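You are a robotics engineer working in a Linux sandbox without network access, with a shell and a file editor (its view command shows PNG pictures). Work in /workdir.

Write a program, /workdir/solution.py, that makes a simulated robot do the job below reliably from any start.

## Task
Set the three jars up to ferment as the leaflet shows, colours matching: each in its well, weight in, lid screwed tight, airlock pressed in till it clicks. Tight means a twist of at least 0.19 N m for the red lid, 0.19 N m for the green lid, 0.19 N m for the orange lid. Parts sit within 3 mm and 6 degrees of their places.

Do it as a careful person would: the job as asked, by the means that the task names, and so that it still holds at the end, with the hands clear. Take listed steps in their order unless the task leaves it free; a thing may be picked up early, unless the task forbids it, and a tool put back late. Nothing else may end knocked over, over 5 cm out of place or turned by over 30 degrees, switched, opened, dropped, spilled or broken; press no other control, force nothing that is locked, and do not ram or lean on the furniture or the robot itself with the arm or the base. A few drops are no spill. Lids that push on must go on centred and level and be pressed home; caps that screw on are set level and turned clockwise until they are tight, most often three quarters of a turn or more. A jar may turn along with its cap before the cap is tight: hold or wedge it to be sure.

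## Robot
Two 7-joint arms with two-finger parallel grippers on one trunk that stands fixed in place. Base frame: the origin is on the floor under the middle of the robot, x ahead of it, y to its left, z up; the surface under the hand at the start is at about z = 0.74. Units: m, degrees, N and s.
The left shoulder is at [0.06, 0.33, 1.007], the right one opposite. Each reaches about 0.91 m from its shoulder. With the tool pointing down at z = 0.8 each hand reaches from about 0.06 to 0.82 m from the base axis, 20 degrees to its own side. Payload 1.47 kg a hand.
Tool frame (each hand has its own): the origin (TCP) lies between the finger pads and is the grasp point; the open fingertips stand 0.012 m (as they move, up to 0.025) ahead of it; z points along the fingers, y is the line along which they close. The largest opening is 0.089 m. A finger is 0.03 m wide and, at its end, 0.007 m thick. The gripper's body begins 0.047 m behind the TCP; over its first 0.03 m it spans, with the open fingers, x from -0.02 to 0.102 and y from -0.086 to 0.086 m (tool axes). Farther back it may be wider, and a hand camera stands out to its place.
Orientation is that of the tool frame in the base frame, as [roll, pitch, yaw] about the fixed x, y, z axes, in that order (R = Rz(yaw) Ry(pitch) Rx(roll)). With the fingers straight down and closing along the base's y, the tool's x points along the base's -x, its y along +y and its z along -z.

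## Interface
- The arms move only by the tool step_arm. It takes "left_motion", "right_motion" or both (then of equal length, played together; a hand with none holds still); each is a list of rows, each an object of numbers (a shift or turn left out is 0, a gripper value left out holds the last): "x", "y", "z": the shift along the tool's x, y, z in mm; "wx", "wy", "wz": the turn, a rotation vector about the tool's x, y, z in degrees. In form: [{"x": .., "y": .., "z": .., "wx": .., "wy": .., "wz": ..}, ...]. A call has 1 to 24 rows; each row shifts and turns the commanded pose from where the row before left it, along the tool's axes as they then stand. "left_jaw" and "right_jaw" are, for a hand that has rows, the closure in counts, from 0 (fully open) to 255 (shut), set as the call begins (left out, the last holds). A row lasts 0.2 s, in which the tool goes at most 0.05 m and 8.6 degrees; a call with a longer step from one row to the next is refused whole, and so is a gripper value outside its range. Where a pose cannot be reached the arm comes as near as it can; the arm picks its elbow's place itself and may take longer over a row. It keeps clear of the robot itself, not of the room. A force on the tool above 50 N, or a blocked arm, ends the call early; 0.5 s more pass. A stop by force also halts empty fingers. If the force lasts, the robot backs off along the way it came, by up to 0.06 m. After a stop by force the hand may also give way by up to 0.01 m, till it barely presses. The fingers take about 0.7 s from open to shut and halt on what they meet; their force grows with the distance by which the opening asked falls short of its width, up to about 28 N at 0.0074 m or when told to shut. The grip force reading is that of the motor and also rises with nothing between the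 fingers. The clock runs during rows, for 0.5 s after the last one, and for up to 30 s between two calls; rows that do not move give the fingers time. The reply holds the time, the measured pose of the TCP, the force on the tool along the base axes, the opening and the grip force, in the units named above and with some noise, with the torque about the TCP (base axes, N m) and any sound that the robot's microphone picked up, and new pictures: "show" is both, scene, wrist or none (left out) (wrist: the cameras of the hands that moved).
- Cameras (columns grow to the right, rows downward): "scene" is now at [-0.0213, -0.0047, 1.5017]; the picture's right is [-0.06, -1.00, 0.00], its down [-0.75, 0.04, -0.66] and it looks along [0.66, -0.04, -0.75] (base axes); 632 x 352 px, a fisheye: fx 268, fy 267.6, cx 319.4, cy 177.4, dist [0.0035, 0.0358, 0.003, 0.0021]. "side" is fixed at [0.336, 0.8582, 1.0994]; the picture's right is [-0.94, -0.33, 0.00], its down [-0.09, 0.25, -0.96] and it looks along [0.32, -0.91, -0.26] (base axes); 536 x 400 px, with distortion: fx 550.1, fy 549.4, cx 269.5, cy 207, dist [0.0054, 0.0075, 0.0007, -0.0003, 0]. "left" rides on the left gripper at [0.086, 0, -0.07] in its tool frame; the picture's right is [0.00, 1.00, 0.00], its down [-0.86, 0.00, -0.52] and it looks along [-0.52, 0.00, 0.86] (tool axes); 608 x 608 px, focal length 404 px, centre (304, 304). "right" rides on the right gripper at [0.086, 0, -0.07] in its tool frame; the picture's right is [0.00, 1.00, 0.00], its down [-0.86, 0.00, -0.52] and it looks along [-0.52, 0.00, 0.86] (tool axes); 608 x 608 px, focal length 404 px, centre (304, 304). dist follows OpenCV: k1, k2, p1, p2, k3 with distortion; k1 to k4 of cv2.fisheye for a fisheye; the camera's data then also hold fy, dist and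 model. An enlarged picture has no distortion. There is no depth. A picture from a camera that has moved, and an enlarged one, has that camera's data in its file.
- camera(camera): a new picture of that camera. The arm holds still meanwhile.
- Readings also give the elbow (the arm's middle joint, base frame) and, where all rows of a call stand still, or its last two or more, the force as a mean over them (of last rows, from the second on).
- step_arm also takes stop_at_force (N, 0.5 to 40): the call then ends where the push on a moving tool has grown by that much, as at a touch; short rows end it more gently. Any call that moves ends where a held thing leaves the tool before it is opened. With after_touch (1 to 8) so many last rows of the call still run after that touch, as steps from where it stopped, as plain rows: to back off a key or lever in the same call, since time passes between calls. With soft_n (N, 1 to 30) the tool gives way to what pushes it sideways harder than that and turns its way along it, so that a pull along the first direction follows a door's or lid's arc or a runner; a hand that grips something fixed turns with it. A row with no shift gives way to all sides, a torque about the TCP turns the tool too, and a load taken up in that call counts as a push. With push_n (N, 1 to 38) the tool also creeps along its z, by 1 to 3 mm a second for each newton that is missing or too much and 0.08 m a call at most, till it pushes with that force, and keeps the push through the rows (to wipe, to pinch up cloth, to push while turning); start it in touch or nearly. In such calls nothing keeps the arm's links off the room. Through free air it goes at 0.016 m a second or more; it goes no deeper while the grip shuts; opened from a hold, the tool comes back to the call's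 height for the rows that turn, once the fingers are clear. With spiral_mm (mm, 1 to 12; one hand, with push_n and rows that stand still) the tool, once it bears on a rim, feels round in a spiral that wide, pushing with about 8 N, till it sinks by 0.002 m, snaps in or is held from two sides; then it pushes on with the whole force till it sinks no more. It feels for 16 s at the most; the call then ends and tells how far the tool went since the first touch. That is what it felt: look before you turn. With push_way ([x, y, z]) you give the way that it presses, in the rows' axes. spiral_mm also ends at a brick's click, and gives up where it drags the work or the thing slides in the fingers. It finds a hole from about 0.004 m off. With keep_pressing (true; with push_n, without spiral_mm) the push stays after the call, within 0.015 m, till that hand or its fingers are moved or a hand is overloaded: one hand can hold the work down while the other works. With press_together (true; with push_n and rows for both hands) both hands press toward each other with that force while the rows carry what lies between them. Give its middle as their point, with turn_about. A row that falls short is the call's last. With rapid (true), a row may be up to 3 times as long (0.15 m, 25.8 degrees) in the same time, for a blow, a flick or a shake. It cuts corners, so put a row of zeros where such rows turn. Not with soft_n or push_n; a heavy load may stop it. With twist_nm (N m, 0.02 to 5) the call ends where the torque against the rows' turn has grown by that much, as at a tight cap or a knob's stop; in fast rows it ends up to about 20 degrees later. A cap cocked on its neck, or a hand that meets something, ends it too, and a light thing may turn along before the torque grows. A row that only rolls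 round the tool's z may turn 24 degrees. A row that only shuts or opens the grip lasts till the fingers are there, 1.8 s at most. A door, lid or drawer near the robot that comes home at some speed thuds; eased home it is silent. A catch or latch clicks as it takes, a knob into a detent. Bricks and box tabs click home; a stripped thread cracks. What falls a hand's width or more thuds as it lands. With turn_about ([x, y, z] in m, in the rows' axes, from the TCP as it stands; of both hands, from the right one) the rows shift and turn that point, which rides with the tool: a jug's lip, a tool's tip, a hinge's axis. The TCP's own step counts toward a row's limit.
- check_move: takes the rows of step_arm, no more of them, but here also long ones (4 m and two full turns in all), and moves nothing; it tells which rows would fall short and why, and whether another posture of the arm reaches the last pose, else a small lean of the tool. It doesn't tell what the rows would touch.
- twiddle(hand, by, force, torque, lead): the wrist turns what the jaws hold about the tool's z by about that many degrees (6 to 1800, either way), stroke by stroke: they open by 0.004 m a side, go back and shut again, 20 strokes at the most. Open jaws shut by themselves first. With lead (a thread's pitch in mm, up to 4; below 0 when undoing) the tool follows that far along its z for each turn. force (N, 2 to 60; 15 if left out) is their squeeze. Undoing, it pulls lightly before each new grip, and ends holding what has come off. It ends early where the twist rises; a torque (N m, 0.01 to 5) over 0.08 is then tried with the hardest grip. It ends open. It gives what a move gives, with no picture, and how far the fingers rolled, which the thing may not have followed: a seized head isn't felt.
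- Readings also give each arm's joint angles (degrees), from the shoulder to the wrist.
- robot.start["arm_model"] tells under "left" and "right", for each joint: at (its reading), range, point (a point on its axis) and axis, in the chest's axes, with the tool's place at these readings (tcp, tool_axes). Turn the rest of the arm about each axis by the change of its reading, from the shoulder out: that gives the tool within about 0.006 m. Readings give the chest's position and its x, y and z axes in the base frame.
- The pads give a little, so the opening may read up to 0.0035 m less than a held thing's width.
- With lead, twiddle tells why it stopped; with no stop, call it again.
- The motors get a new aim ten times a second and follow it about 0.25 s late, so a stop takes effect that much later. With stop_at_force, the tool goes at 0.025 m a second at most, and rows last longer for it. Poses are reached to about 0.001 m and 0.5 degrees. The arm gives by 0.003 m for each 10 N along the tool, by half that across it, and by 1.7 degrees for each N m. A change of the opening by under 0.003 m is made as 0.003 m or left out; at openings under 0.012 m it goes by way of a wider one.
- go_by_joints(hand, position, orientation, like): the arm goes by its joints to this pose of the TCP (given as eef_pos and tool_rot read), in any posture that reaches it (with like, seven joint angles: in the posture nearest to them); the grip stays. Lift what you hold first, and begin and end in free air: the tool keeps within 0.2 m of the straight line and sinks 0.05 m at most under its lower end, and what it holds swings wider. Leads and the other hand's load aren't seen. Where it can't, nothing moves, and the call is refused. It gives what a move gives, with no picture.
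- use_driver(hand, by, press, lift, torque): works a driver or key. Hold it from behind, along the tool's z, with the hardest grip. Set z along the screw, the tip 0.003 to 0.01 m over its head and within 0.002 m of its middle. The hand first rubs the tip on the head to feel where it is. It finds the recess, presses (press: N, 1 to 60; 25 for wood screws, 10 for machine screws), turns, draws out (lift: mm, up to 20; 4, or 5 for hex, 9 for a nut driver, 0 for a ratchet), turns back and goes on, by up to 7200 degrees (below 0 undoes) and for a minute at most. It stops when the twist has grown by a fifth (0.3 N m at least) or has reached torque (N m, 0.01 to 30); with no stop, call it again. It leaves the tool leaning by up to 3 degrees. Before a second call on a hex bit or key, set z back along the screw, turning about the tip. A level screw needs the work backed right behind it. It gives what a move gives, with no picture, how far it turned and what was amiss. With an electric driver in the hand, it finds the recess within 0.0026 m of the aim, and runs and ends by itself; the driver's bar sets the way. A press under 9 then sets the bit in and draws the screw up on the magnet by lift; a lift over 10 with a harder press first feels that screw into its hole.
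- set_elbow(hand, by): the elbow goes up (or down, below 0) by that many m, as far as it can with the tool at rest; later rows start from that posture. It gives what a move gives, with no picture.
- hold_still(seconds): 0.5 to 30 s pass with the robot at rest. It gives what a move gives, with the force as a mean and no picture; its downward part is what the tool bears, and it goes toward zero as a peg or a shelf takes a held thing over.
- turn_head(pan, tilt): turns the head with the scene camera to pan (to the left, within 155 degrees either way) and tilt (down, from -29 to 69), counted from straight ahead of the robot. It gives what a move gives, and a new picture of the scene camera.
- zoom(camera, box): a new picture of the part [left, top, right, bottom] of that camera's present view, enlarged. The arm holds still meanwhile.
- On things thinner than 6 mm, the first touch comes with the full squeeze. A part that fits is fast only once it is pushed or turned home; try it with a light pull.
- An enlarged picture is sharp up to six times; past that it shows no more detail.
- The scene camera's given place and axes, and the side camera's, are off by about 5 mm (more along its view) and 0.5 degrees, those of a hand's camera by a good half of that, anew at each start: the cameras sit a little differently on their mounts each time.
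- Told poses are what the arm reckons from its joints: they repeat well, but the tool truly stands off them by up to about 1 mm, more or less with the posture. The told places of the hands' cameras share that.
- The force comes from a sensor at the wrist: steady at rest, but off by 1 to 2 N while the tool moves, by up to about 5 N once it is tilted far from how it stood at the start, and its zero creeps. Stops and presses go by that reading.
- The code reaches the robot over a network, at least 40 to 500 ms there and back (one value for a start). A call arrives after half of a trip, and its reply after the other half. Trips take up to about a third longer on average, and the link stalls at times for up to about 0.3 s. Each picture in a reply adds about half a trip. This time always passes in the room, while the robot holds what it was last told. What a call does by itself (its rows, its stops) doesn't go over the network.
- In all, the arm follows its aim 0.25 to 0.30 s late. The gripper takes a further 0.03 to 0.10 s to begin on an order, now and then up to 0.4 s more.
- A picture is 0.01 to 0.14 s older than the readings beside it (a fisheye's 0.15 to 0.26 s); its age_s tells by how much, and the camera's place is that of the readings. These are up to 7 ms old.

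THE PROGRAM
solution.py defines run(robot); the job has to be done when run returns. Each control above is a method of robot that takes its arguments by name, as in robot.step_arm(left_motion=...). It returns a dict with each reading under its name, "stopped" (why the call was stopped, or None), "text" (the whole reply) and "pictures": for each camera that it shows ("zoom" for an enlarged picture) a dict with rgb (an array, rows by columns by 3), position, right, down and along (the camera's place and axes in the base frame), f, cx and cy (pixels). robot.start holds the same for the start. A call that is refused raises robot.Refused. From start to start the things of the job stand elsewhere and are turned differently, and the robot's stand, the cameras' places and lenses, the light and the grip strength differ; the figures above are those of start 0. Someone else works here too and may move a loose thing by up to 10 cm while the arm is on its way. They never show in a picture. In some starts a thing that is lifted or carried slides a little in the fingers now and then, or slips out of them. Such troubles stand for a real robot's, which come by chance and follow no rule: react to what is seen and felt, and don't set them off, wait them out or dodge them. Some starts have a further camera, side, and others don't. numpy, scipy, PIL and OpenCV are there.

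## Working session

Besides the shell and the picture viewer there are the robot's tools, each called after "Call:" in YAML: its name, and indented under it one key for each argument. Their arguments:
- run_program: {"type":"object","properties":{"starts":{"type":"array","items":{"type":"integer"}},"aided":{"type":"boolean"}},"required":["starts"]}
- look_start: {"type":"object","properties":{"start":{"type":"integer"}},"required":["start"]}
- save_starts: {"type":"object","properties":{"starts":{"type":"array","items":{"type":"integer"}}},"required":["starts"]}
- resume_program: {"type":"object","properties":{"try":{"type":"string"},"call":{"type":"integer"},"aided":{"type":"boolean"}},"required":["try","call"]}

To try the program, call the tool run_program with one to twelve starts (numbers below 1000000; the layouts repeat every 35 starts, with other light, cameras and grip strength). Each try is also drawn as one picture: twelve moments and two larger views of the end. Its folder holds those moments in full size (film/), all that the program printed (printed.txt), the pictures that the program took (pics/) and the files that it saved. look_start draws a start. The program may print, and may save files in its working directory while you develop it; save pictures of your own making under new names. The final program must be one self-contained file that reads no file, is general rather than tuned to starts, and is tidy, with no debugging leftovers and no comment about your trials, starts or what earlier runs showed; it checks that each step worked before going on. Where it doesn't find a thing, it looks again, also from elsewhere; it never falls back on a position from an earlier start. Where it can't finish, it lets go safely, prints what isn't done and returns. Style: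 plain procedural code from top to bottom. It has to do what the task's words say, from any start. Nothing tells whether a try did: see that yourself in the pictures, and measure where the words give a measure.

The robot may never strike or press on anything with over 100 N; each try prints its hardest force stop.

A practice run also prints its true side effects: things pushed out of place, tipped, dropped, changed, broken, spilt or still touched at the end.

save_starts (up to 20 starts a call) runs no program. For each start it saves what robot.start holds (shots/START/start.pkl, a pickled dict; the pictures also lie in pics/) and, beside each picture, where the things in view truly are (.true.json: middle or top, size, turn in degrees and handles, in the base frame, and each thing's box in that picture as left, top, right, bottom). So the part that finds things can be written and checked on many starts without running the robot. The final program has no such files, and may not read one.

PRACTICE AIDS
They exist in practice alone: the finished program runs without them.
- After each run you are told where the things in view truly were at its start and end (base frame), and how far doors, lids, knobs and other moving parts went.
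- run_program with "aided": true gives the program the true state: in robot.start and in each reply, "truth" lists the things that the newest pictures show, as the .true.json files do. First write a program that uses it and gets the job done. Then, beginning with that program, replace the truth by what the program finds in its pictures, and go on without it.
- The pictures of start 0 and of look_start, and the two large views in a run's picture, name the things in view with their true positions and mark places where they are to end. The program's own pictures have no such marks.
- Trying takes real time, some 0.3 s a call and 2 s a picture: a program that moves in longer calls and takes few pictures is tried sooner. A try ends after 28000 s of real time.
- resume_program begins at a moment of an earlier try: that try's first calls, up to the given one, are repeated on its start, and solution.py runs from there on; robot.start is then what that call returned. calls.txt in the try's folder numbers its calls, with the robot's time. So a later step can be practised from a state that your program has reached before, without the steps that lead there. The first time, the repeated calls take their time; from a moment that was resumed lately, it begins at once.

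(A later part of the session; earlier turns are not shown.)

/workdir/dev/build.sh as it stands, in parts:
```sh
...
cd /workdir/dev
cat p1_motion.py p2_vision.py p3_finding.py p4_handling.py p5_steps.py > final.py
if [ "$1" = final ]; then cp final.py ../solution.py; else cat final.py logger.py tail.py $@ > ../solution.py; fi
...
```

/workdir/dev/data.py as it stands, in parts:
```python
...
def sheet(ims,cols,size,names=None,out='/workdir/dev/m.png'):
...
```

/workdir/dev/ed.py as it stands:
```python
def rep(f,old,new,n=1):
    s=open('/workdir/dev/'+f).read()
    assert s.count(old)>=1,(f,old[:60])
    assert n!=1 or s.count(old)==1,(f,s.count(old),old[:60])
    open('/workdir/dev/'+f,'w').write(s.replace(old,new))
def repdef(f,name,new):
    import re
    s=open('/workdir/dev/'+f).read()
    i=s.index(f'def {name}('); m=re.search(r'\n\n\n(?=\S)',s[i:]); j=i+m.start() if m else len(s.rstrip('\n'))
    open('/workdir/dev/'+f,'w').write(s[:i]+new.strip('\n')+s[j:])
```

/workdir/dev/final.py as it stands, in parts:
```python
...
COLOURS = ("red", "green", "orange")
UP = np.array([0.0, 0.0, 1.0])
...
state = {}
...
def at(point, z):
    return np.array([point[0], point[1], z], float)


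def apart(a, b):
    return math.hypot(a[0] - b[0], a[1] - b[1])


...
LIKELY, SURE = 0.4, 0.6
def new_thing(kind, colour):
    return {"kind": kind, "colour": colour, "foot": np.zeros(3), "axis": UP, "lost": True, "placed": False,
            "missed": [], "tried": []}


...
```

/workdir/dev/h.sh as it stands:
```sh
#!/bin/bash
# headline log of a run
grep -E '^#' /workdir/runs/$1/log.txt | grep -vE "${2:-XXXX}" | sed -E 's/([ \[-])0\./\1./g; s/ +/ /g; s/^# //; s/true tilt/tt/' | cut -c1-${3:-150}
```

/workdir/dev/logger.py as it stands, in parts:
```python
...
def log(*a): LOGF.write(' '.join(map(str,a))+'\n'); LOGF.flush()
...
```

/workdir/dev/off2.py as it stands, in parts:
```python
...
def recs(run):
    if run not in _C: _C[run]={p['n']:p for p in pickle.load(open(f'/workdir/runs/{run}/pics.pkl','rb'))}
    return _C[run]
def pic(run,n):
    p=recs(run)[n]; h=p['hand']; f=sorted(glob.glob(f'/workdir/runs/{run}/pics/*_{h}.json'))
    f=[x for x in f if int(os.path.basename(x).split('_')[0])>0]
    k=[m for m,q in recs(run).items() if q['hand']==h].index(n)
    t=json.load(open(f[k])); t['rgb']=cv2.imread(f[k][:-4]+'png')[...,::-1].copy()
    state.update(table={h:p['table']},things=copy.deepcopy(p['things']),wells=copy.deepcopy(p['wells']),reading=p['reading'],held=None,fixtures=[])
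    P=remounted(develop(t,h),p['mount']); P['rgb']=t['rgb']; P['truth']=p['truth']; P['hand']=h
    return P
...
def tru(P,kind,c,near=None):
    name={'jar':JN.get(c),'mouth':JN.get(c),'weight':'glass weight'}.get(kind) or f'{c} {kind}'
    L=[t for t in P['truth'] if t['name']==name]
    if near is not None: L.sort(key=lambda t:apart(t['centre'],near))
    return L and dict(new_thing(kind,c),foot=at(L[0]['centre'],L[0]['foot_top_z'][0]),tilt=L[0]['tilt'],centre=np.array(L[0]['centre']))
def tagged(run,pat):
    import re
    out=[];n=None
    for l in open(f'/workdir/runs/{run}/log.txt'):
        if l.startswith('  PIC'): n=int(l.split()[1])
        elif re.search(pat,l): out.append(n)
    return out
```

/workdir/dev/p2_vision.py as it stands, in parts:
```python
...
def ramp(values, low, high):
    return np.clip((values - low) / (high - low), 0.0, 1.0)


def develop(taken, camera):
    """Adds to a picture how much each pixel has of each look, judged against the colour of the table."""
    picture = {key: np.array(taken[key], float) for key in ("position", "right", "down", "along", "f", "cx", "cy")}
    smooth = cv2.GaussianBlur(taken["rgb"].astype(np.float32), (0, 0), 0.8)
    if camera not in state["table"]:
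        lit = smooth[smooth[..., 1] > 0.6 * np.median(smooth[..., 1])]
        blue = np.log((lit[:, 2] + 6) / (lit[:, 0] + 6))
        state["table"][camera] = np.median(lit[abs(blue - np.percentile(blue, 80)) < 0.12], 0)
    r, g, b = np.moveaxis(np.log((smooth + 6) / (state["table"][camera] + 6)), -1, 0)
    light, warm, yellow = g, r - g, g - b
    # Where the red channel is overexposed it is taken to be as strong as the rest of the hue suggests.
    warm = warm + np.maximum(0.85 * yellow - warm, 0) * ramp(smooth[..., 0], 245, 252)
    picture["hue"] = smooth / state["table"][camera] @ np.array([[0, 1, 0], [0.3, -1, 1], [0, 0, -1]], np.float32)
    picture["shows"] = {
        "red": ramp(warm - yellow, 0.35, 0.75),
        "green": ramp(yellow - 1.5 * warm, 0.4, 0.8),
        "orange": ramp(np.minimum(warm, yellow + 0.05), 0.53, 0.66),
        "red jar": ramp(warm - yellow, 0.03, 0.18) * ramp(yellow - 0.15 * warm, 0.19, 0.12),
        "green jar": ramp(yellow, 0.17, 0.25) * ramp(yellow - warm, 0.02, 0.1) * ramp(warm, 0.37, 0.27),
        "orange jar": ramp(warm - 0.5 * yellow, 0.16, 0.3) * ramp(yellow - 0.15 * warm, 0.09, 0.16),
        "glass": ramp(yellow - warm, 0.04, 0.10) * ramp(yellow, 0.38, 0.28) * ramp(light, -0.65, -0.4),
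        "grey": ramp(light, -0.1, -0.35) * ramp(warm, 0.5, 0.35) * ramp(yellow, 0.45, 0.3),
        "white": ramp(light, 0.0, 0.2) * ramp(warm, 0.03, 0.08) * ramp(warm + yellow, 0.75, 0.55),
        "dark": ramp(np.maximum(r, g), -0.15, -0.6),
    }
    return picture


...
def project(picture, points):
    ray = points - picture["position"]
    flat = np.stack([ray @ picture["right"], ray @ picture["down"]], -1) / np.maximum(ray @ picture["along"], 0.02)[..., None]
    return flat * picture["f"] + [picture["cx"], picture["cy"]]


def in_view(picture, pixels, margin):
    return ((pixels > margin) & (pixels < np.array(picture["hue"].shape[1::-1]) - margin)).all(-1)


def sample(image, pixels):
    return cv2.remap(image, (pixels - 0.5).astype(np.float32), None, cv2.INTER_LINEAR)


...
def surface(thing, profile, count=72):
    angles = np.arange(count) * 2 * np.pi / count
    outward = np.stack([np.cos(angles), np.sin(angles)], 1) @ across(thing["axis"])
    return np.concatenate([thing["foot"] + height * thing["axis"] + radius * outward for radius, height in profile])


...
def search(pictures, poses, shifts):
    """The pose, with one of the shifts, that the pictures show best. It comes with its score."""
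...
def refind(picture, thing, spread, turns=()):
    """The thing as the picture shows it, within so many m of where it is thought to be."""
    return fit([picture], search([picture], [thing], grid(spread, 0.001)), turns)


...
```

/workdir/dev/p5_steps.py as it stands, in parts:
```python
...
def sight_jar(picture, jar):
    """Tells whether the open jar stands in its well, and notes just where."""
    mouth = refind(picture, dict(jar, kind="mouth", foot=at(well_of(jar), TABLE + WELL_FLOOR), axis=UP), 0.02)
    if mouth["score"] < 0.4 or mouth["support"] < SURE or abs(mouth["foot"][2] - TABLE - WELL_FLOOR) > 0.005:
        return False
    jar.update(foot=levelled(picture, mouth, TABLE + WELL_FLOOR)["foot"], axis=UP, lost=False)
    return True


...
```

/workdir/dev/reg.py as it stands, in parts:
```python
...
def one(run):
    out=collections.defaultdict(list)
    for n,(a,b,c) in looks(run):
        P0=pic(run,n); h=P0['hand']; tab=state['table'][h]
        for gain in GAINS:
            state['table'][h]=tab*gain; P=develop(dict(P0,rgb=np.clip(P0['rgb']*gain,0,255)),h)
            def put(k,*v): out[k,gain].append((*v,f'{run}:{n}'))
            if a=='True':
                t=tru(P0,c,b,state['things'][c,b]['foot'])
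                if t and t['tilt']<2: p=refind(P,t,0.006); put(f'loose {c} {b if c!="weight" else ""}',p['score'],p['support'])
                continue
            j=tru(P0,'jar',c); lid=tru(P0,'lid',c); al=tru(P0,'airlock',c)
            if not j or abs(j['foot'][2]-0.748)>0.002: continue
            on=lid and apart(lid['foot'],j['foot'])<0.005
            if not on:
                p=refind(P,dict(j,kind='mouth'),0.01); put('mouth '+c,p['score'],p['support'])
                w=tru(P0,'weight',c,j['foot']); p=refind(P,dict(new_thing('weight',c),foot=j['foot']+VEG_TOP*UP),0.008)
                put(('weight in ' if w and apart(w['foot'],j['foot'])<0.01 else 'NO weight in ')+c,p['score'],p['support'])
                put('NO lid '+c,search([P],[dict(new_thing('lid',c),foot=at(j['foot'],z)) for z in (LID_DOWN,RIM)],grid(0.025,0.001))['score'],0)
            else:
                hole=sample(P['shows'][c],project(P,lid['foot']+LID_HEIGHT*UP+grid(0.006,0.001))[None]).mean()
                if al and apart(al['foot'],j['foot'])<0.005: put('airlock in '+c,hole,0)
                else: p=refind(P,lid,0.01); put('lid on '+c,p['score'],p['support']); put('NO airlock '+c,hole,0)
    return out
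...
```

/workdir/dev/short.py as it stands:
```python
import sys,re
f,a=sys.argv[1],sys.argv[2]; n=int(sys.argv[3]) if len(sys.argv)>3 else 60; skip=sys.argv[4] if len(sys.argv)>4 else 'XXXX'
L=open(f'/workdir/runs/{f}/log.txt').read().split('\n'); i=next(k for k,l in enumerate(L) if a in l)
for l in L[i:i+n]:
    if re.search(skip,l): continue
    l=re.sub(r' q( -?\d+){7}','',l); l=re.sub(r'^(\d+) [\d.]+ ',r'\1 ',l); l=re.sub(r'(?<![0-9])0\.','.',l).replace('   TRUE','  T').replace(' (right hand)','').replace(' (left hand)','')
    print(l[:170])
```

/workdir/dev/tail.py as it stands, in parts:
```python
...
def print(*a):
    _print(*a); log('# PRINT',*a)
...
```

View /workdir/dev/m.png

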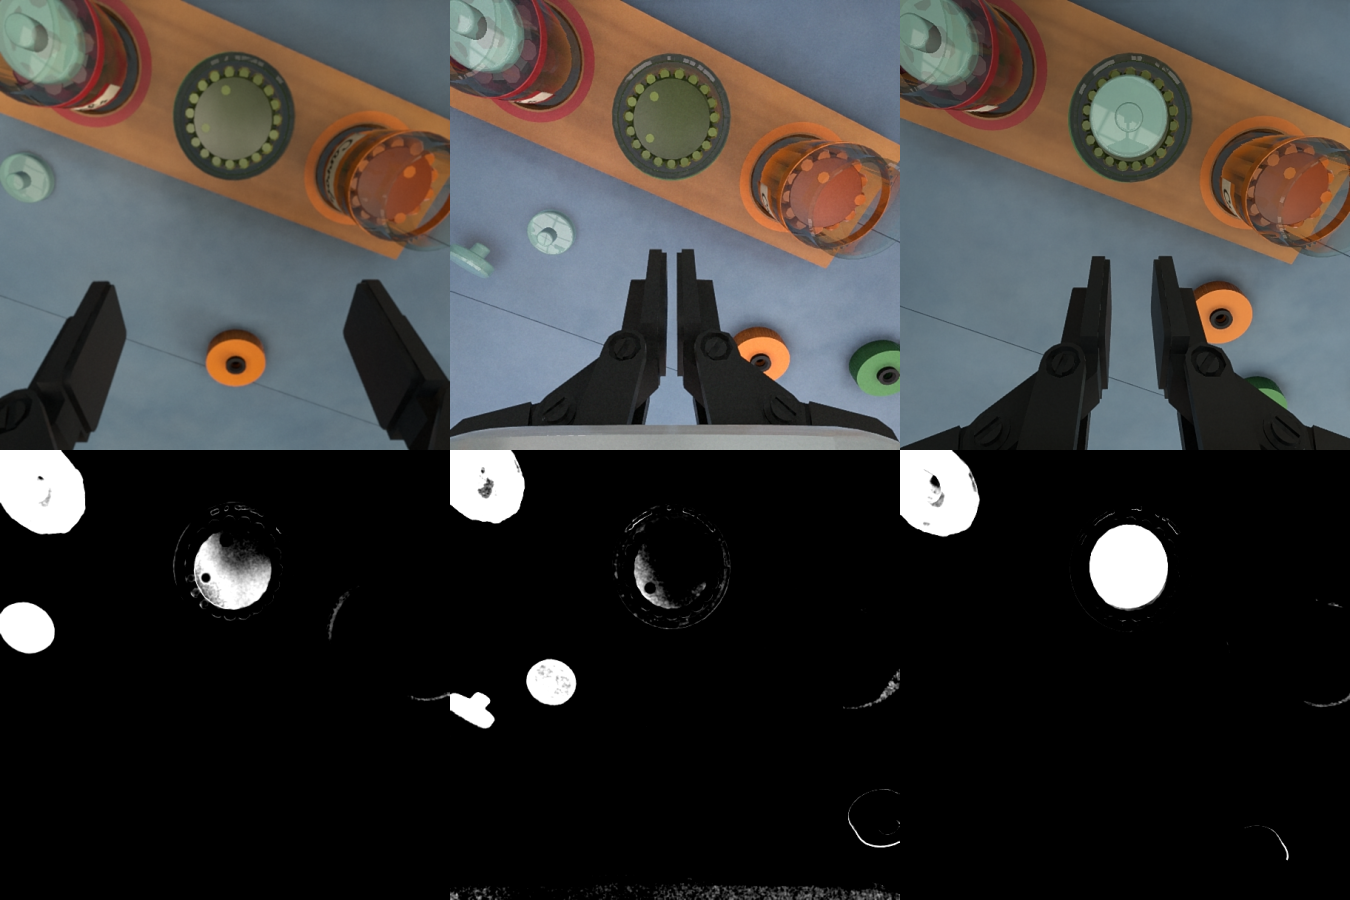

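```bash
cd /workdir/dev; cat > t29.py <<'E'
from off2 import *
def chans(P):
    smooth = cv2.GaussianBlur(P["rgb"].astype(np.float32), (0, 0), 0.8)
    r, g, b = np.moveaxis(np.log((smooth + 6) / (state["table"][P['hand']] + 6)), -1, 0)
    return np.stack([g,r-g,g-b,r-b],-1)
out=collections.defaultdict(list)
for run in [r for r in sorted(os.listdir('/workdir/runs')) if r[:3] in ('015','021','026')]:
    for n in tagged(run,'LOOK weight_is_in|LOOK jar_is_set|inspect'):
        if not recs(run)[n]['truth']: continue
        P=pic(run,n); C=chans(P)
        def add(name,c,r=0.014):
            px=project(P,surface(dict(foot=c,axis=UP),[(r,0)]))
            if name=='held': px=px[px[:,1]<np.percentile(px[:,1],25)]
            elif not(in_view(P,px,60).all() and px[:,1].max()<330): return
            out[name].append(np.median(sample(C,px[None])[0],0))
        W=[w for w in P['truth'] if w['name']=='glass weight' and w['tilt']<3]
        for c in COLOURS:
            j=tru(P,'jar',c)
            if j and abs(j['foot'][2]-.748)<.002 and apart(P['position'],j['foot'])<0.02:
                w=[w for w in W if apart(w['centre'],j['foot'])<0.005]
                add(('in ' if w else 'none ')+c,at(j['foot'],0.828))
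        for w in W:
            if w['foot_top_z'][0]>0.78 and abs(w['foot_top_z'][0]-.818)>.002: add('held',at(w['centre'],w['foot_top_z'][0]+0.01),0.017)
for k,v in sorted(out.items()): v=np.array(v); print(f'{k:12s}',len(v),*[np.round(np.percentile(v[:,i],[0,5,50,95,100]),2) for i in range(4)])
E
python3 t29.py
python3 - <<'E'
import re
s=open('/workdir/dev/reg.py').read()
s=s.replace("            if not j or abs(j['foot'][2]-0.748)>0.002: continue\n","""            if a=='jar_is_set' and b=='False' and (not j or abs(j['foot'][2]-0.748)>0.002):
                p=refind(P,dict(new_thing('mouth',c),foot=at(state['wells'][c]['foot'],0.748)),0.02); put('NO mouth '+c,p['score'],-p['support'])
            if not j or abs(j['foot'][2]-0.748)>0.002: continue
""")
open('/workdir/dev/reg.py','w').write(s)
E
python3 reg.py 1 021 026 015 | grep mouth
```

```text
held         148 [0.1  0.16 0.29 0.44 0.48] [-0.12 -0.11 -0.08 -0.05 -0.04] [0.15 0.16 0.17 0.19 0.2 ] [0.04 0.06 0.09 0.13 0.14]
in green     22 [0.12 0.16 0.24 0.44 0.45] [-0.11 -0.1  -0.07 -0.06 -0.05] [0.16 0.17 0.17 0.18 0.19] [0.07 0.07 0.11 0.12 0.13]
in orange    37 [0.17 0.2  0.29 0.39 0.42] [-0.1  -0.08 -0.06 -0.04 -0.04] [0.16 0.17 0.18 0.19 0.19] [0.08 0.09 0.12 0.14 0.14]
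in red       23 [0.14 0.19 0.28 0.39 0.4 ] [-0.09 -0.09 -0.05 -0.02 -0.02] [0.17 0.17 0.18 0.19 0.19] [0.08 0.1  0.14 0.16 0.16]
none green   48 [-0.67 -0.49 -0.37 -0.11 -0.02] [0.05 0.06 0.07 0.11 0.14] [0.3  0.31 0.42 0.54 0.55] [0.41 0.43 0.51 0.6  0.61]
none orange  46 [-0.61 -0.57 -0.44 -0.2  -0.12] [0.55 0.58 0.72 0.8  0.81] [0.26 0.28 0.41 0.52 0.54] [0.8  0.87 1.12 1.32 1.36]
none red     52 [-1.21 -0.91 -0.75 -0.44 -0.38] [0.26 0.27 0.37 0.42 0.55] [0.12 0.12 0.14 0.16 0.16] [0.39 0.41 0.5  0.57 0.7 ]
NO mouth green         x1.0 n 34 score 0.13 med 0.07 sup -0.00 med 0.00 021_start39:48
NO mouth orange        x1.0 n 34 score 0.11 med 0.07 sup -0.00 med 0.00 021_start39:25
NO mouth red           x1.0 n 33 score 0.15 med 0.08 sup -0.00 med 0.00 015_start10:127
mouth green            x1.0 n 91 score 0.61 med 0.68 sup 0.61 med 0.99 026_start77:182
mouth orange           x1.0 n 97 score 0.53 med 0.59 sup 0.96 med 1.00 026_start77:47
mouth red              x1.0 n 98 score 0.63 med 0.69 sup 0.97 med 1.00 026_start43:207
```

```bash
cd /workdir/dev; python3 - <<'E'
from ed import *
rep('p2_vision.py','ramp(yellow, 0.38, 0.28) * ramp(light','ramp(yellow + np.maximum(warm, 0), 0.36, 0.27) * ramp(light')
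rep('p5_steps.py','mouth["score"] < 0.4 or mouth["support"] < SURE','mouth["score"] < 0.35 or mouth["support"] < LIKELY')
E
python3 reg.py 1 021 026 015 | grep weight; ./h.sh 026_start48 'survey|mount' 135 | grep -A200 'FORCED DROP tumble orange weight' | grep -v -E 'RECOVER|inspect|LOOK.*False (red|green|orange)$' | head -62
```

```text
NO weight in green     x1.0 n 48 score 0.01 med 0.00 sup 0.00 med 0.00 026_start53:69
NO weight in orange    x1.0 n 46 score 0.00 med 0.00 sup 0.00 med 0.00 026_start35:169
NO weight in red       x1.0 n 52 score 0.00 med 0.00 sup 0.00 med 0.00 021_start36:94
loose weight           x1.0 n 92 score 0.84 med 0.89 sup 0.91 med 1.00 021_start36:159
weight in green        x1.0 n 43 score 0.90 med 0.94 sup 0.90 med 0.97 015_start5:154
weight in orange       x1.0 n 51 score 0.93 med 0.95 sup 0.93 med 0.99 015_start5:212
weight in red          x1.0 n 46 score 0.91 med 0.95 sup 0.91 med 1.00 026_start77:251
FORCED DROP tumble orange weight
PRINT The orange weight: it slipped out of the fingers.
locate right True orange weight [.5206 .1727 .74 ] tilt .0 sc .93 sup .99 err [ 2.6 .7 -. ] tt 0 z .74
grip orange weight right off -3 lean 0 cost 0 direct
picked orange weight [.5198 .1723 .74 ] tilt .0 sc .93 sup .99 err [ 1.8 .3 -. ] tt 0 z .74
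LOOK weight_is_in True orange weight [ .7047 -.1479 .818 ] tilt .0 sc .93 sup .99 err [1.7 .1 . ] tt 0 z .818
locate right True red lid [ .5659 -.4235 .74 ] tilt .0 sc .90 sup .86 err [ 1.9 -.5 . ] tt 0 z .74
grip red lid right off -5 lean 15 cost 0 direct
picked red lid [ .5654 -.423 .74 ] tilt .0 sc .90 sup .86 err [1.4 . . ] tt 0 z .74
tighten True [.13, .18, .18, .22, .27, .28] F [ .8 .5 14.4]
LOOK lid_is_tight True red lid [.6946 .0631 .844 ] tilt .2 sc .86 sup 1.00 err [1.6 .2 . ] tt 0 z .844
locate right True green lid [ .4903 -.2925 .74 ] tilt .0 sc .54 sup .85 err [ 1.3 -.5 . ] tt 0 z .74
grip green lid right off -5 lean 1 cost 0 direct
picked green lid [ .4899 -.2926 .74 ] tilt .0 sc .54 sup .85 err [.9 .4 . ] tt 0 z .74
FORCED DROP tumble green lid
PRINT The green lid: it slipped out of the fingers.
locate right True green lid [ .5343 -.2939 .74 ] tilt .0 sc .59 sup 1.00 err [1.3 .1 . ] tt 0 z .74
grip green lid right off 11 lean 1 cost 1 direct
picked green lid [ .5336 -.294 .74 ] tilt .0 sc .59 sup 1.00 err [ .6 -1. . ] tt 0 z .74
tighten True [.14, .23, .24, .29, .29] F [-.9 -.8 15.6]
LOOK lid_is_tight True green lid [ .6998 -.0437 .8438] tilt .3 sc .55 sup 1.00 err [ 1.8 -.6 -.2] tt 0 z .844
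locate right True orange lid [ .5763 -.1949 .74 ] tilt .0 sc .86 sup .86 err [1.3 .1 . ] tt 0 z .74
grip orange lid right off -29 lean 0 cost 3 direct
picked orange lid [ .576 -.1951 .74 ] tilt .0 sc .86 sup .86 err [ 1. -1.1 . ] tt 0 z .74
tighten True [.25, .27, .29] F [-1.6 .3 14.5]
LOOK lid_is_tight True orange lid [ .7057 -.1469 .8439] tilt .1 sc .86 sup 1.00 err [ 1.7 -.9 -.1] tt 0 z .844
locate right True red airlock [ .7172 -.3993 .752 ] tilt .0 sc .77 sup 1.00 err [ 1.2 -1.3 .5] tt 0 z .752
grip red airlock right off 66 lean 20 cost 7 direct
picked red airlock [ .717 -.3988 .752 ] tilt .0 sc .77 sup 1.00 err [ . -.8 -.5] tt 1 z .752
press 22.0 clicks 0 [-1.6 -1. 23.5] 14 z .9215
LOOK airlock_is_home False red airlock [.6952 .0628 .848 ] tilt .0 sc .77 sup 1.00 err [ 2.2 -.2 -1.5] tt 0 z .849
press 42.0 clicks 1 [-3.5 -1.6 28.3] 17 z .9593
LOOK airlock_is_home True red airlock [.6952 .0628 .848 ] tilt .0 sc .77 sup 1.00 err [ 1.2 -.2 -.5] tt 0 z .848
locate right True green airlock [ .7008 -.4673 .752 ] tilt .0 sc .56 sup 1.00 err [ .8 -1.3 .5] tt 0 z .752
grip green airlock right off -3 lean 20 cost 0 direct
picked green airlock [ .7008 -.4671 .752 ] tilt .0 sc .56 sup 1.00 err [ .8 -.1 -.5] tt 1 z .752
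FORCED DROP mid green airlock
PRINT The green airlock: it slipped out of the fingers.
study green airlock [ .6343 -.1965 .7535] tilt 88.0 sc .37 sup .55 err [ 1.1 -.7 -1. ] tt 88 z .734 [-.1735 .9842 .0349]
locate right True green airlock [ .6343 -.1965 .7535] tilt 88.0 sc .37 sup .55 err [ 1.1 -.7 -1. ] tt 88 z .734
grip green airlock right off 82 lean -20 cost 195 direct
PRINT The green airlock: the fingers met something.
study green airlock [ .634 -.1974 .7517] tilt 88.0 sc .36 sup .59 err [ .8 -1.5 -2.9] tt 88 z .734 [-.1735 .9842 .0349]
locate right True green airlock [ .634 -.1974 .7517] tilt 88.0 sc .36 sup .59 err [ .8 -1.5 -2.9] tt 88 z .734
grip green airlock right off 82 lean -20 cost 229 direct
PRINT The green airlock: the fingers met something.
study green airlock [ .6334 -.1972 .751 ] tilt 88.0 sc .37 sup .57 err [ .2 -1.3 -3.6] tt 88 z .734 [-.1735 .9842 .0349]
locate right True green airlock [ .6334 -.1972 .751 ] tilt 88.0 sc .37 sup .57 err [ .2 -1.3 -3.6] tt 88 z .734
grip green airlock right off 82 lean -20 cost 262 direct
PRINT The green airlock: the fingers met something.
PRINT The green airlock: its lid is not seen on the jar.
study green airlock [ .634 -.1971 .7529] tilt 88.0 sc .39 sup .58 err [ .8 -1.2 -1.6] tt 88 z .734 [-.1735 .9842 .0349]
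locate right True green airlock [ .634 -.1971 .7529] tilt 88.0 sc .39 sup .58 err [ .8 -1.2 -1.6] tt 88 z .734
grip green airlock right off 82 lean -20 cost 285 direct
PRINT The green airlock: the fingers met something.
study green airlock [ .6318 -.1959 .7519] tilt 88.0 sc .48 sup .69 err [-1.4 -. -2.6] tt 88 z .734 [-.1735 .9842 .0349]
locate left True green airlock [ .6318 -.1959 .7519] tilt 88.0 sc .48 sup .69 err [-1.4 -. -2.6] tt 88 z .734
grip green airlock left off 140 lean -20 cost 303 RELAY
PRINT The green airlock: the fingers met something.
study green airlock [ .6342 -.1969 .7532] tilt 88.0 sc .36 sup .54 err [ 1. -1.1 -1.3] tt 88 z .734 [-.1735 .9842 .0349]
locate right True green airlock [ .6342 -.1969 .7532] tilt 88.0 sc .36 sup .54 err [ 1. -1.1 -1.3] tt 88 z .734
grip green airlock right off 82 lean -20 cost 315 direct
```

```bash
cd /workdir/dev; cat > t30.py <<'E'
from off2 import *
ims=[]
for a in sys.argv[1:]:
    run,n=a.split(':'); ims.append(cv2.convertScaleAbs(pic(run,int(n))['rgb'],alpha=1.2))
sheet(ims,min(3,len(ims)),440,sys.argv[1:])
E
python3 - <<'E'
from off2 import *
print(tagged('026_start48','fingers met')); print(tagged('026_start48','study'))
E
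python3 short.py 026_start48 "grip green airlock right off 82" 12 | cut -c1-150; for r in 49 77; do ./h.sh 026_start$r 'survey|mount' 135 | grep -A14 'FORCED DROP mid green airlock' | grep -v -E 'RECOVER|LOOK.*False (red|green|orange)$|not seen'; done
```

```text
[548, 563, 578, 597, 614, 630]
[545, 560, 575, 594, 610, 627]
# grip green airlock right off 82 lean -20 cost 195 direct
546 r .6249 -.1425 .9802 | -180.0 20.2 100.2 F -.6 -.4 .1 T .07 -.09 .03 g .0495
547 r .6245 -.1423 .8123 | 179.9 20.2 100.2 F -1.1 -.4 .2 T .07 -.15 .06 g .0495
  PIC 548 right
  refind green airlock [ .6332 -.1971  .7536] tilt 88.0 sc .41 sup .77 err [ .  -1.2 -.9] true tilt 88 z .734
549 r .6234 -.143 .8123 | 179.9 20.1 100.2 F -.7 -.2 .0 T .03 -.11 .03 g .0495
550 r .6244 -.1425 .7947 | 179.8 20.1 100.2 F -1.8 .0 2.1 T .08 -.14 .05 g .0495 stopped in row 7: the force on the tool changed by as much as was ask
# PRINT The green airlock: the fingers met something.
# RECOVER
551 r .6239 -.1427 .7946 | 179.7 20.1 100.1 F .0 .9 3.0 T .06 -.24 .06 g .0499
552 r .6231 -.1429 .9799 | 179.9 20.1 100.2 F -.9 -.6 -.1 T .07 -.13 .04 g .0495
553 r .6366 -.0715 .9827 | -179.9 -12.0 23.9 F -.5 -.7 .1 T .1 -.09 .02 g .0495
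FORCED DROP mid green airlock
PRINT The green airlock: it slipped out of the fingers.
locate right False green airlock [ .6589 -.2573 .74 ] tilt .0 sc .58 sup 1.00 err [138.9 150.7 25.5] tt 88 z .735
study green airlock [ .5528 -.4358 .7547] tilt 88.0 sc .39 sup .65 err [ 1. -1.2 .1] tt 88 z .735 [-.7656 .6424 .0349]
locate right True green airlock [ .5528 -.4358 .7547] tilt 88.0 sc .39 sup .65 err [ 1. -1.2 .1] tt 88 z .735
grip green airlock right off 149 lean -20 cost 31 direct
picked green airlock [ .5507 -.4347 .7547] tilt 88.0 sc .39 sup .65 err [.9 .9 .1] tt 89 z .735
inspect [-46.3 .1 36.7] lean 67.8 best .77 err [ 1.2 -.1 -1. ] tt 89 z .786
inspect [-46.3 .1 33.6] lean 71.1 best 1.00 err [1.5 1.4 2.4] tt 3 z .91
press 11.0 clicks 1 [-1.1 -.1 5.8] 9 z .9059
press 22.0 clicks 2 [-.9 -.1 21.5] 11 z .9041
FORCED DROP mid green airlock
PRINT The green airlock: it slipped out of the fingers.
study green airlock [ .6562 -.3171 .7545] tilt 88.0 sc .39 sup .52 err [-. .7 -. ] tt 88 z .736 [-.1735 .9842 .0349]
locate right True green airlock [ .6562 -.3171 .7545] tilt 88.0 sc .39 sup .52 err [-. .7 -. ] tt 88 z .736
grip green airlock right off 93 lean -20 cost 115 direct
picked green airlock [ .6554 -.3171 .7545] tilt 88.0 sc .39 sup .52 err [-.8 -.3 -. ] tt 88 z .735
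inspect [-46.4 -. 36.8] lean 68.0 best .77 err [-.7 .1 -.2] tt 88 z .866
inspect [-45.6 .1 39.8] lean 68.0 best .99 err [2.7 .9 .6] tt 2 z .953
press 11.0 clicks 1 [-1.8 -.7 12.7] 6 z .9213
inspect [-45.5 . 40.3] lean 68.0 best 1.00 err [2.3 1.1 . ] tt 2 z .868
press 22.0 clicks 1 [-2.5 -.8 23.5] 11 z .9061
```

```bash
cd /workdir/dev; python3 t30.py 026_start48:545 026_start48:548 026_start48:614
```

```text
(no output)
```

View /workdir/dev/m.png

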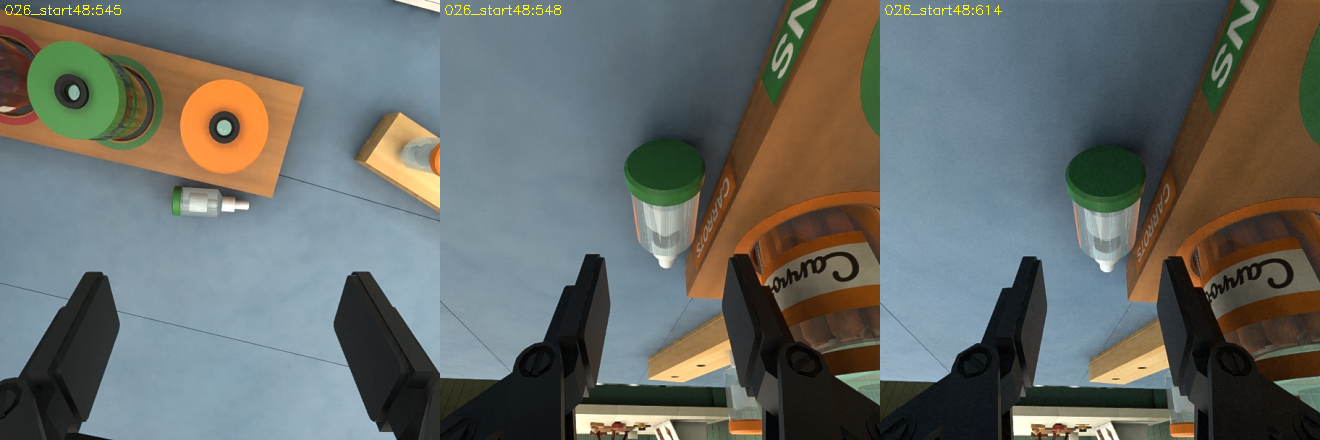

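```bash
cd /workdir/dev; cat > slips.py <<'E'
import re,glob,sys
for f in sorted(glob.glob('/workdir/runs/*/log.txt')):
    if not any(a in f for a in sys.argv[1:]): continue
    L=open(f).read().split('\n')
    for i,l in enumerate(L):
        if 'slipped' in l and 'PRINT' in l and not any('FORCED' in x for x in L[i-2:i]):
            j=max(k for k in range(i) if L[k].startswith('# picked'))
            calls=[re.match(r'(\d+) ([\d.]+) [lr] (\S+ \S+ \S+)',x) for x in L[j-1:i]]; calls=[c for c in calls if c]
            nxt=next((x for x in L[i:] if x.startswith('# locate')),'')
            print(f[14:26],L[j][9:42],'| calls',len(calls)-1,'dt %.1f'%(float(calls[-1].group(2))-float(calls[0].group(2))),'at',calls[-1].group(3),'->',re.sub(r'.*?\[(.*?)\] tilt (\S+).*',r'\1 tilt \2',nxt))
E
python3 slips.py 015 021 026; for r in 40 12 35 43 49; do ./h.sh 026_start$r 'survey|mount' 125 | grep -B2 -A4 'FORCED DROP mid .* jar' | grep -v -E 'RECOVER|LOOK|PRINT|inspect'; done
```

```text
015_start0/l red jar [0.832  0.2612 0.74  ] ti | calls 1 dt 2.7 at 0.8325 0.2617 0.8693 -> 0.8425 0.2539 0.74   tilt 0.0
015_start10/ red weight [0.5879 0.2519 0.74  ] | calls 2 dt 5.9 at 0.6609 0.1198 0.8319 -> 0.6468 0.1542 0.74   tilt 0.0
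015_start10/ orange weight [0.5424 0.0282 0.74 | calls 2 dt 6.7 at 0.6356 -0.1399 0.8314 ->  0.6366 -0.1393  0.74   tilt 0.0
015_start10/ red lid [ 0.4946 -0.3936  0.74  ] | calls 2 dt 6.9 at 0.5539 -0.1706 0.818 ->  0.5436 -0.2584  0.74   tilt 0.0
015_start5/l green weight [0.562  0.0882 0.74  | calls 1 dt 2.7 at 0.5624 0.0884 0.8278 -> 0.5678 0.0797 0.74   tilt 0.0
021_start36/ red weight [0.6602 0.2484 0.74  ] | calls 1 dt 3.2 at 0.6607 0.2491 0.832 -> 0.6612 0.2489 0.74   tilt 0.0
021_start46/ red weight [0.5843 0.3151 0.74  ] | calls 2 dt 5.2 at 0.63 0.2222 0.8307 -> 0.6167 0.2595 0.74   tilt 0.0
021_start47/ red weight [0.6744 0.2426 0.74  ] | calls 2 dt 5.3 at 0.6538 0.1659 0.8309 -> 0.651  0.1774 0.7615 tilt 170.7
026_start12/ red jar [0.8758 0.2704 0.74  ] ti | calls 2 dt 5.8 at 0.8051 0.19 0.8705 -> 0.881  0.2285 0.78   tilt 96.3
026_start50/ red lid [ 0.5659 -0.3645  0.7598] | calls 3 dt 9.7 at 0.5319 -0.4072 0.82 ->  0.5909 -0.3645  0.7596 tilt 180.0
026_start77/ green weight [0.4893 0.2056 0.74  | calls 2 dt 4.5 at 0.5217 0.1349 0.8318 -> 0.5001 0.0681 0.7602 tilt 139.0
picked green jar [.7143 .3255 .74 ] tilt .0 sc .73 sup .58 err [ .3 -2.5 . ] tt 0 z .74
FORCED DROP mid green jar
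locate left False green jar [.6996 .1415 .74 ] tilt .0 sc .73 sup .58 err [ 387.6 -173.5 22. ] tt 90 z .728
picked red jar [.8316 .2614 .74 ] tilt .0 sc .69 sup .72 err [-.4 -.6 . ] tt 0 z .74
FORCED DROP mid red jar
locate left True red jar [.8194 .2231 .74 ] tilt .0 sc .62 sup .69 err [ .4 -.9 . ] tt 0 z .74
picked red jar [.8169 .1669 .74 ] tilt .0 sc .71 sup .69 err [-.1 -.1 . ] tt 0 z .74
FORCED DROP mid red jar
locate left True red jar [.8016 .1539 .74 ] tilt .0 sc .65 sup .59 err [-.4 -.1 . ] tt 0 z .74
picked green jar [.8179 .4013 .74 ] tilt .0 sc .78 sup .66 err [ .9 -.7 . ] tt 0 z .74
FORCED DROP mid green jar
locate left True green jar [.7838 .3398 .74 ] tilt .0 sc .82 sup .56 err [ .8 -1.2 . ] tt 0 z .74
```

```bash
cd /workdir/dev; ./h.sh 026_start43 'survey|mount' 125 | head -32 | grep -v RECOVER;  ./h.sh 026_start50 'survey|mount' 125 | grep -A42 'FORCED DROP tumble red lid' | grep -v -E 'RECOVER|inspect|picked|locate'
```

```text
PLAN {('weight', 'green'): 'tumble', ('lid', 'orange'): 'tumble', ('airlock', 'orange'): 'mid', ('airlock', 'red'): 'mid', ('
LOOK jar_is_set False orange
locate left True orange jar [.7259 .249 .74 ] tilt .0 sc .80 sup .58 err [-2.1 -1. . ] tt 0 z .74
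grip orange jar left off 7 lean 25 cost 1 direct
picked orange jar [.7259 .249 .74 ] tilt .0 sc .80 sup .58 err [-22.1 -2. . ] tt 1 z .74
inspect [-36.1 . 73. ] lean 25.3 best .27 err [-22.9 -.5 -.2] tt 1 z .79
inspect [-36.1 . 73. ] lean 25.3 best .18 err [-18.5 13.1 .6] tt 1 z .79
press 7.0 clicks 0 [-1.2 .9 8.1] 4 z .8493
inspect [-36.1 . 73. ] lean 25.3 best .26 err [-17.9 12.6 -.5] tt 1 z .775
press 7.0 clicks 0 [-2.7 3.3 9.6] 4 z .8491
press 7.0 clicks 0 [-1.7 2.1 7.2] 3 z .8491
press 7.0 clicks 0 [-1.3 1.6 7.1] 3 z .8493
press 7.0 clicks 0 [.8 .1 7. ] 4 z .8489
inspect [-36.1 . 73. ] lean 25.3 best .14 err [-18.7 12.9 .4] tt 1 z .775
press 7.0 clicks 0 [-1.5 1.4 7.4] 3 z .8493
press 7.0 clicks 0 [-1.6 1.8 7.1] 3 z .8493
press 7.0 clicks 0 [-.4 1.1 8.4] 4 z .8490
press 7.0 clicks 0 [.3 .7 7.5] 3 z .8491
press 7.0 clicks 0 [-1.9 1.7 7. ] 3 z .8491
press 7.0 clicks 0 [-1.2 1.6 8.5] 4 z .8490
PRINT The orange jar: it does not go into its place.
inspect [-36.1 . 73. ] lean 25.3 best .13 err [-17.6 13.4 .1] tt 0 z .79
put down orange jar [ .5403 -.0398 .7399] tilt .1 sc .80 sup .58 err [-17.8 13.2 -.1] tt 0 z .74
LOOK jar_is_set False orange
locate left True orange jar [ .5568 -.0526 .74 ] tilt .0 sc .79 sup .66 err [-1.2 .4 . ] tt 0 z .74
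grip orange jar left off -7 lean 25 cost 1 direct
picked orange jar [ .5571 -.0527 .74 ] tilt .0 sc .79 sup .66 err [-.9 .3 . ] tt 0 z .74
inspect [-33.8 .2 70.9] lean 25.1 best .50 err [-.4 .5 . ] tt 0 z .79
inspect [-33.8 .2 70.9] lean 25.1 best .38 err [-.8 -.1 .1] tt 0 z .79
press 7.0 clicks 0 [-2.9 3.1 8.1] 3 z .8264
LOOK jar_is_set True orange jar [ .7025 -.1527 .748 ] tilt .0 sc .79 sup .66 err [-.5 .3 . ] tt 0 z .748
FORCED DROP tumble red lid
PRINT The red lid: it slipped out of the fingers.
LOOK lid_is_tight False red
study red lid [ .5509 -.3395 .7596] tilt 180.0 sc .57 sup .39 err [ 99.9 .5 -67.4] tt 37 z .785 [ . . -1.]
grip red lid right off -74 lean -20 cost 154 RELAY
put down red lid [ .5227 -.3833 .7839] tilt 84.5 sc .57 sup .39 err [-38.6 -13. 34.9] tt 180 z .74
study red lid [ .5692 -.3648 .7593] tilt 180.0 sc .58 sup .36 err [ .2 -.8 -.7] tt 180 z .74 [ . . -1.]
grip red lid right off -26 lean -20 cost 152 RELAY
put down red lid [ .5204 -.3801 .7715] tilt 85.1 sc .58 sup .36 err [-36.8 -10.9 22.4] tt 180 z .74
study red lid [ .566 -.3643 .7598] tilt 180.0 sc .57 sup .36 err [ 1. -1.3 -.2] tt 180 z .74 [ . . -1.]
grip red lid right off -41 lean -20 cost 150 RELAY
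PRINT The red lid: it slipped out of the fingers.
LOOK lid_is_tight False red
study red lid [ .5909 -.3645 .7596] tilt 180.0 sc .56 sup .34 err [-.1 -.5 -.4] tt 180 z .74 [ . . -1.]
grip red lid right off -11 lean -10 cost 150 RELAY
put down red lid [ .5403 -.4001 .7712] tilt 95.0 sc .56 sup .34 err [-2.7 7.9 .3] tt 90 z .735
study red lid [ .5553 -.3998 .7691] tilt 90.1 sc .66 sup .47 err [-3.8 -3.8 -.9] tt 90 z .735 [-.804 -.5946 -.0017]
grip red lid right off -135 lean -20 cost 129 RELAY
put down red lid [ .5202 -.4002 .7519] tilt .2 sc .66 sup .47 err [-.9 -1.2 11.9] tt 180 z .74
study red lid [ .5212 -.4002 .7596] tilt 180.0 sc .57 sup .39 err [ .2 -1.2 -.4] tt 180 z .74 [ . . -1.]
grip red lid right off -6 lean -20 cost 146 RELAY
put down red lid [ .521 -.4002 .7717] tilt 85.1 sc .57 sup .39 err [-38. -11.3 22.5] tt 180 z .74
study red lid [ .5673 -.3839 .7592] tilt 180.0 sc .58 sup .38 err [ .3 -.9 -.8] tt 180 z .74 [ . . -1.]
```

```bash
cd /workdir/dev; cat wdrift.py; python3 wdrift.py 021 026 | cut -c1-200 | head -60
```

```text
import sys,pickle,glob,numpy as np
for run in sys.argv[1:]:
  for f in sorted(glob.glob(f'/workdir/runs/{run}*/pics.pkl')):
    P=pickle.load(open(f,'rb')); D={}
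    for p in P:
        T=p['truth'] or []
        for j in T:
            if j['name'].endswith(' jar'):
                for w in T:
                    d=np.array(w['centre'])-j['centre']
                    if 'weight' in w['name'] and np.hypot(*d[:2])<0.01 and abs(w['centre'][2]-0.829)<0.002:
                        s='%d,%d'%tuple(np.round(d[:2]*1e3)); L=D.setdefault(j['name'],[])
                        if not L or L[-1][1]!=s: L.append((p['n'],s))
    print(f.split('/')[-2],P[-1]['n'],{k[:4]:' '.join(f'{n}:{s}' for n,s in v) for k,v in D.items()})
021_start36 591 {'beet': '138:0,0 304:0,-1 448:1,-1 492:0,-1', 'bean': '178:1,1 217:1,0 448:0,0 492:1,0', 'carr': '217:1,2 228:1,1 448:2,0 492:1,0 591:1,1'}
021_start38 542 {'beet': '119:0,-1 236:0,0 381:0,-1 484:0,0', 'bean': '143:1,0 313:1,-1', 'carr': '166:1,0 381:0,0'}
021_start39 587 {'beet': '115:0,0 331:-1,0 405:0,0 455:0,-1', 'bean': '155:1,0 262:1,-1 477:1,0 512:1,-1', 'carr': '194:-2,1 262:-1,0 405:-1,1'}
021_start41 526 {'beet': '120:-1,1 131:0,0 389:0,1', 'bean': '155:1,0 245:0,0 389:-1,0 426:0,0', 'carr': '178:1,0 389:0,0'}
021_start42 548 {'beet': '117:1,0 253:0,0 329:0,-1 399:1,0 437:0,-1', 'bean': '141:0,1 329:1,1 399:0,0 548:1,0', 'carr': '164:1,-1 175:-1,1 253:-1,2 329:-1,1 399:0,2 473:-1,2 527:-1,1'}
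021_start43 296 {}
021_start46 561 {'beet': '128:0,-1 276:0,-2 416:0,-1 453:0,-2 472:0,-1', 'bean': '168:1,1 345:1,0 472:1,1 507:2,1', 'carr': '207:0,0 345:1,0 416:0,0 561:0,1'}
021_start47 174 {}
026_start12 180 {}
026_start35 374 {'beet': '143:0,-1', 'bean': '167:-1,1 278:0,1 346:0,0', 'carr': '209:0,2 278:0,1'}
026_start40 291 {}
026_start43 501 {'beet': '231:0,-1 473:0,0', 'bean': '291:0,1 402:1,1 473:0,1', 'carr': '330:1,1 402:0,0'}
026_start48 636 {'beet': '120:0,0 233:1,0 520:0,0', 'bean': '160:2,2 171:0,2 292:0,1 385:0,0 458:0,1 520:-1,0 569:-1,1', 'carr': '212:0,0 496:1,0 554:0,0 563:0,1 569:-1,3 584:-1,2 603:-2,3 621:-1,4 63
026_start49 663 {'beet': '144:1,1 346:0,1 421:1,1 497:0,1 543:1,1 639:0,1', 'bean': '204:2,-1 215:-1,0 346:-1,-1 497:0,-1', 'carr': '238:2,1 249:0,1 346:1,0'}
026_start50 555 {'beet': '157:-1,0 451:-1,1', 'bean': '181:-1,-1 204:0,-1 451:0,0 527:-1,0', 'carr': '204:1,0'}
026_start53 367 {'beet': '136:0,-1 249:1,0 343:1,-1', 'bean': '160:-1,0', 'carr': '183:0,0'}
026_start77 624 {'beet': '152:2,1 163:1,2 317:2,2 385:1,1 488:2,1 532:2,2', 'bean': '225:1,0 317:1,1 385:1,0', 'carr': '248:1,1 385:2,0 488:2,1'}
026_start89 382 {'beet': '132:-1,-2 143:0,-1 354:-1,-1', 'bean': '185:0,0', 'carr': '208:0,0 354:1,0'}
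```

```bash
cd /workdir/dev; grep -h -B3 'LOOK weight_is_in' ../runs/026_start77/log.txt | grep -E 'refind' | grep -v 'sc 0.0' | sed -E 's/ +/ /g; s/tilt.*err/err/' | cut -c1-90 | head -24; python3 - <<'E'
import re,glob,numpy as np
for f in sorted(glob.glob('/workdir/runs/02[16]*/log.txt')):
    L=open(f).read().split('\n'); o=[]
    for i,l in enumerate(L):
        if l.startswith('# LOOK weight_is_in') and '[' in l:
            g=lambda s:np.array(re.search(r'\[(.*?)\]',s).group(1).split(),float)
            m=g(L[i-2]); w=g(l); o.append('%s%s %.1f'%(l.split()[4][0],'' if 'True' in l else '*',np.hypot(*(m-w)[:2])*1000))
    print(f[14:25],o)
E
grep -A8 'grip orange jar left off 7' ../runs/026_start43/log.txt | cut -c1-140; python3 t30.py 026_start43:27 026_start43:30
```

```text
 refind red mouth [0.6857 0.0557 0.7465] err [ 0.7 0.7 -1.5] true tilt 0 z 0.748
 refind red mouth [0.6856 0.0557 0.7466] err [ 0.6 0.7 -1.4] true tilt 0 z 0.748
 refind red mouth [0.6861 0.0557 0.747 ] err [ 1.1 0.7 -1. ] true tilt 0 z 0.748
 refind red mouth [0.6872 0.0556 0.7469] err [ 1.2 0.6 -1.1] true tilt 0 z 0.748
 refind red weight [0.6891 0.0567 0.819 ] err [1.1 0.7 1. ] true tilt 0 z 0.818
 refind red mouth [0.6872 0.056 0.7469] err [ 1.2 1. -1.1] true tilt 0 z 0.748
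 refind red weight [0.6884 0.0579 0.8188] err [1.4 0.9 0.8] true tilt 0 z 0.818
 refind green mouth [ 0.6857 -0.0496 0.7478] err [-0.3 0.4 -0.2] true tilt 0 z 0.748
 refind green mouth [ 0.6858 -0.0498 0.7484] err [-0.2 0.2 0.4] true tilt 0 z 0.748
 refind green mouth [ 0.6858 -0.0497 0.7476] err [-0.2 0.3 -0.4] true tilt 0 z 0.748
 refind green weight [ 0.6866 -0.0493 0.8179] err [-0.4 0.7 -0.1] true tilt 0 z 0.818
 refind orange mouth [ 0.6855 -0.1544 0.7469] err [-0.5 0.6 -1.1] true tilt 0 z 0.748
 refind orange mouth [ 0.6857 -0.1546 0.7468] err [-0.3 0.4 -1.2] true tilt 0 z 0.748
 refind orange weight [ 0.687 -0.1544 0.8187] err [-0. -0.4 0.7] true tilt 0 z 0.818
021_start36 ['r 0.7', 'g 0.4', 'o* 2.4', 'o 0.7']
021_start38 ['r 0.3', 'g 1.2', 'o 0.4']
021_start39 ['r 0.5', 'g 1.3', 'o 1.2']
021_start41 ['r* 1.7', 'r 0.1', 'g 0.4', 'o 0.7']
021_start42 ['r 0.3', 'g 0.4', 'o* 2.1', 'o 1.2']
021_start43 []
021_start46 ['r 1.1', 'g 1.1', 'o 0.4']
021_start47 []
026_start12 []
026_start35 ['r 0.4', 'g 0.9', 'o 0.9']
026_start40 []
026_start43 ['r 1.0', 'g 0.1', 'o 0.4']
026_start48 ['r 0.5', 'g* 2.3', 'g 1.2', 'o 0.4']
026_start49 ['r 0.7', 'g* 2.2', 'g 0.9', 'o* 2.3', 'o 0.9']
026_start50 ['r 1.2', 'g 0.5', 'o 1.1']
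026_start53 ['r 0.9', 'g 1.0', 'o 0.2']
026_start77 ['r* 2.2', 'r 2.2', 'g 0.9', 'o 1.3']
026_start89 ['r* 2.2', 'r 0.9', 'g 0.1', 'o 0.4']
# grip orange jar left off 7 lean 25 cost 1 direct
28 57.6 l 0.7259 0.2493 0.9063 | 179.8 -24.8 0.1 F -0.1 0.0 -0.4 T 0.03 -0.04 0.0 g 0.0889 q -4 27 12 99 -17 29 19
29 58.9 l 0.7263 0.2494 0.8881 | 179.9 -24.8 0.1 F 0.0 0.2 -0.1 T 0.01 0.0 -0.01 g 0.0889 q -3 29 11 100 -18 27 20
  PIC 30 left
  refind orange jar [0.7394 0.2603 0.7251] tilt 0.0 sc 0.51 sup 0.48 err [ -7.6   2.3 -14.9] true tilt 0 z 0.74
31 59.8 l 0.7261 0.2493 0.8879 | 179.9 -24.8 0.1 F 0.0 0.0 -0.1 T 0.03 0.0 0.01 g 0.0889 q -3 29 11 100 -18 27 20
32 63.2 l 0.7263 0.2498 0.8184 | 179.9 -24.8 0.1 F -0.2 0.2 -0.2 T 0.01 -0.03 0.0 g 0.0889 q 0 36 8 101 -21 18 23
33 64.8 l 0.7274 0.2508 0.8214 | -179.8 -25.3 0.2 F -0.6 2.5 4.0 T 0.05 -0.12 0.06 g 0.0624 q 0 35 7 101 -21 18 24
# picked orange jar [0.7259 0.249  0.74  ] tilt 0.0 sc 0.80 sup 0.58 err [-22.1  -2.    0. ] true tilt 1 z 0.74
```

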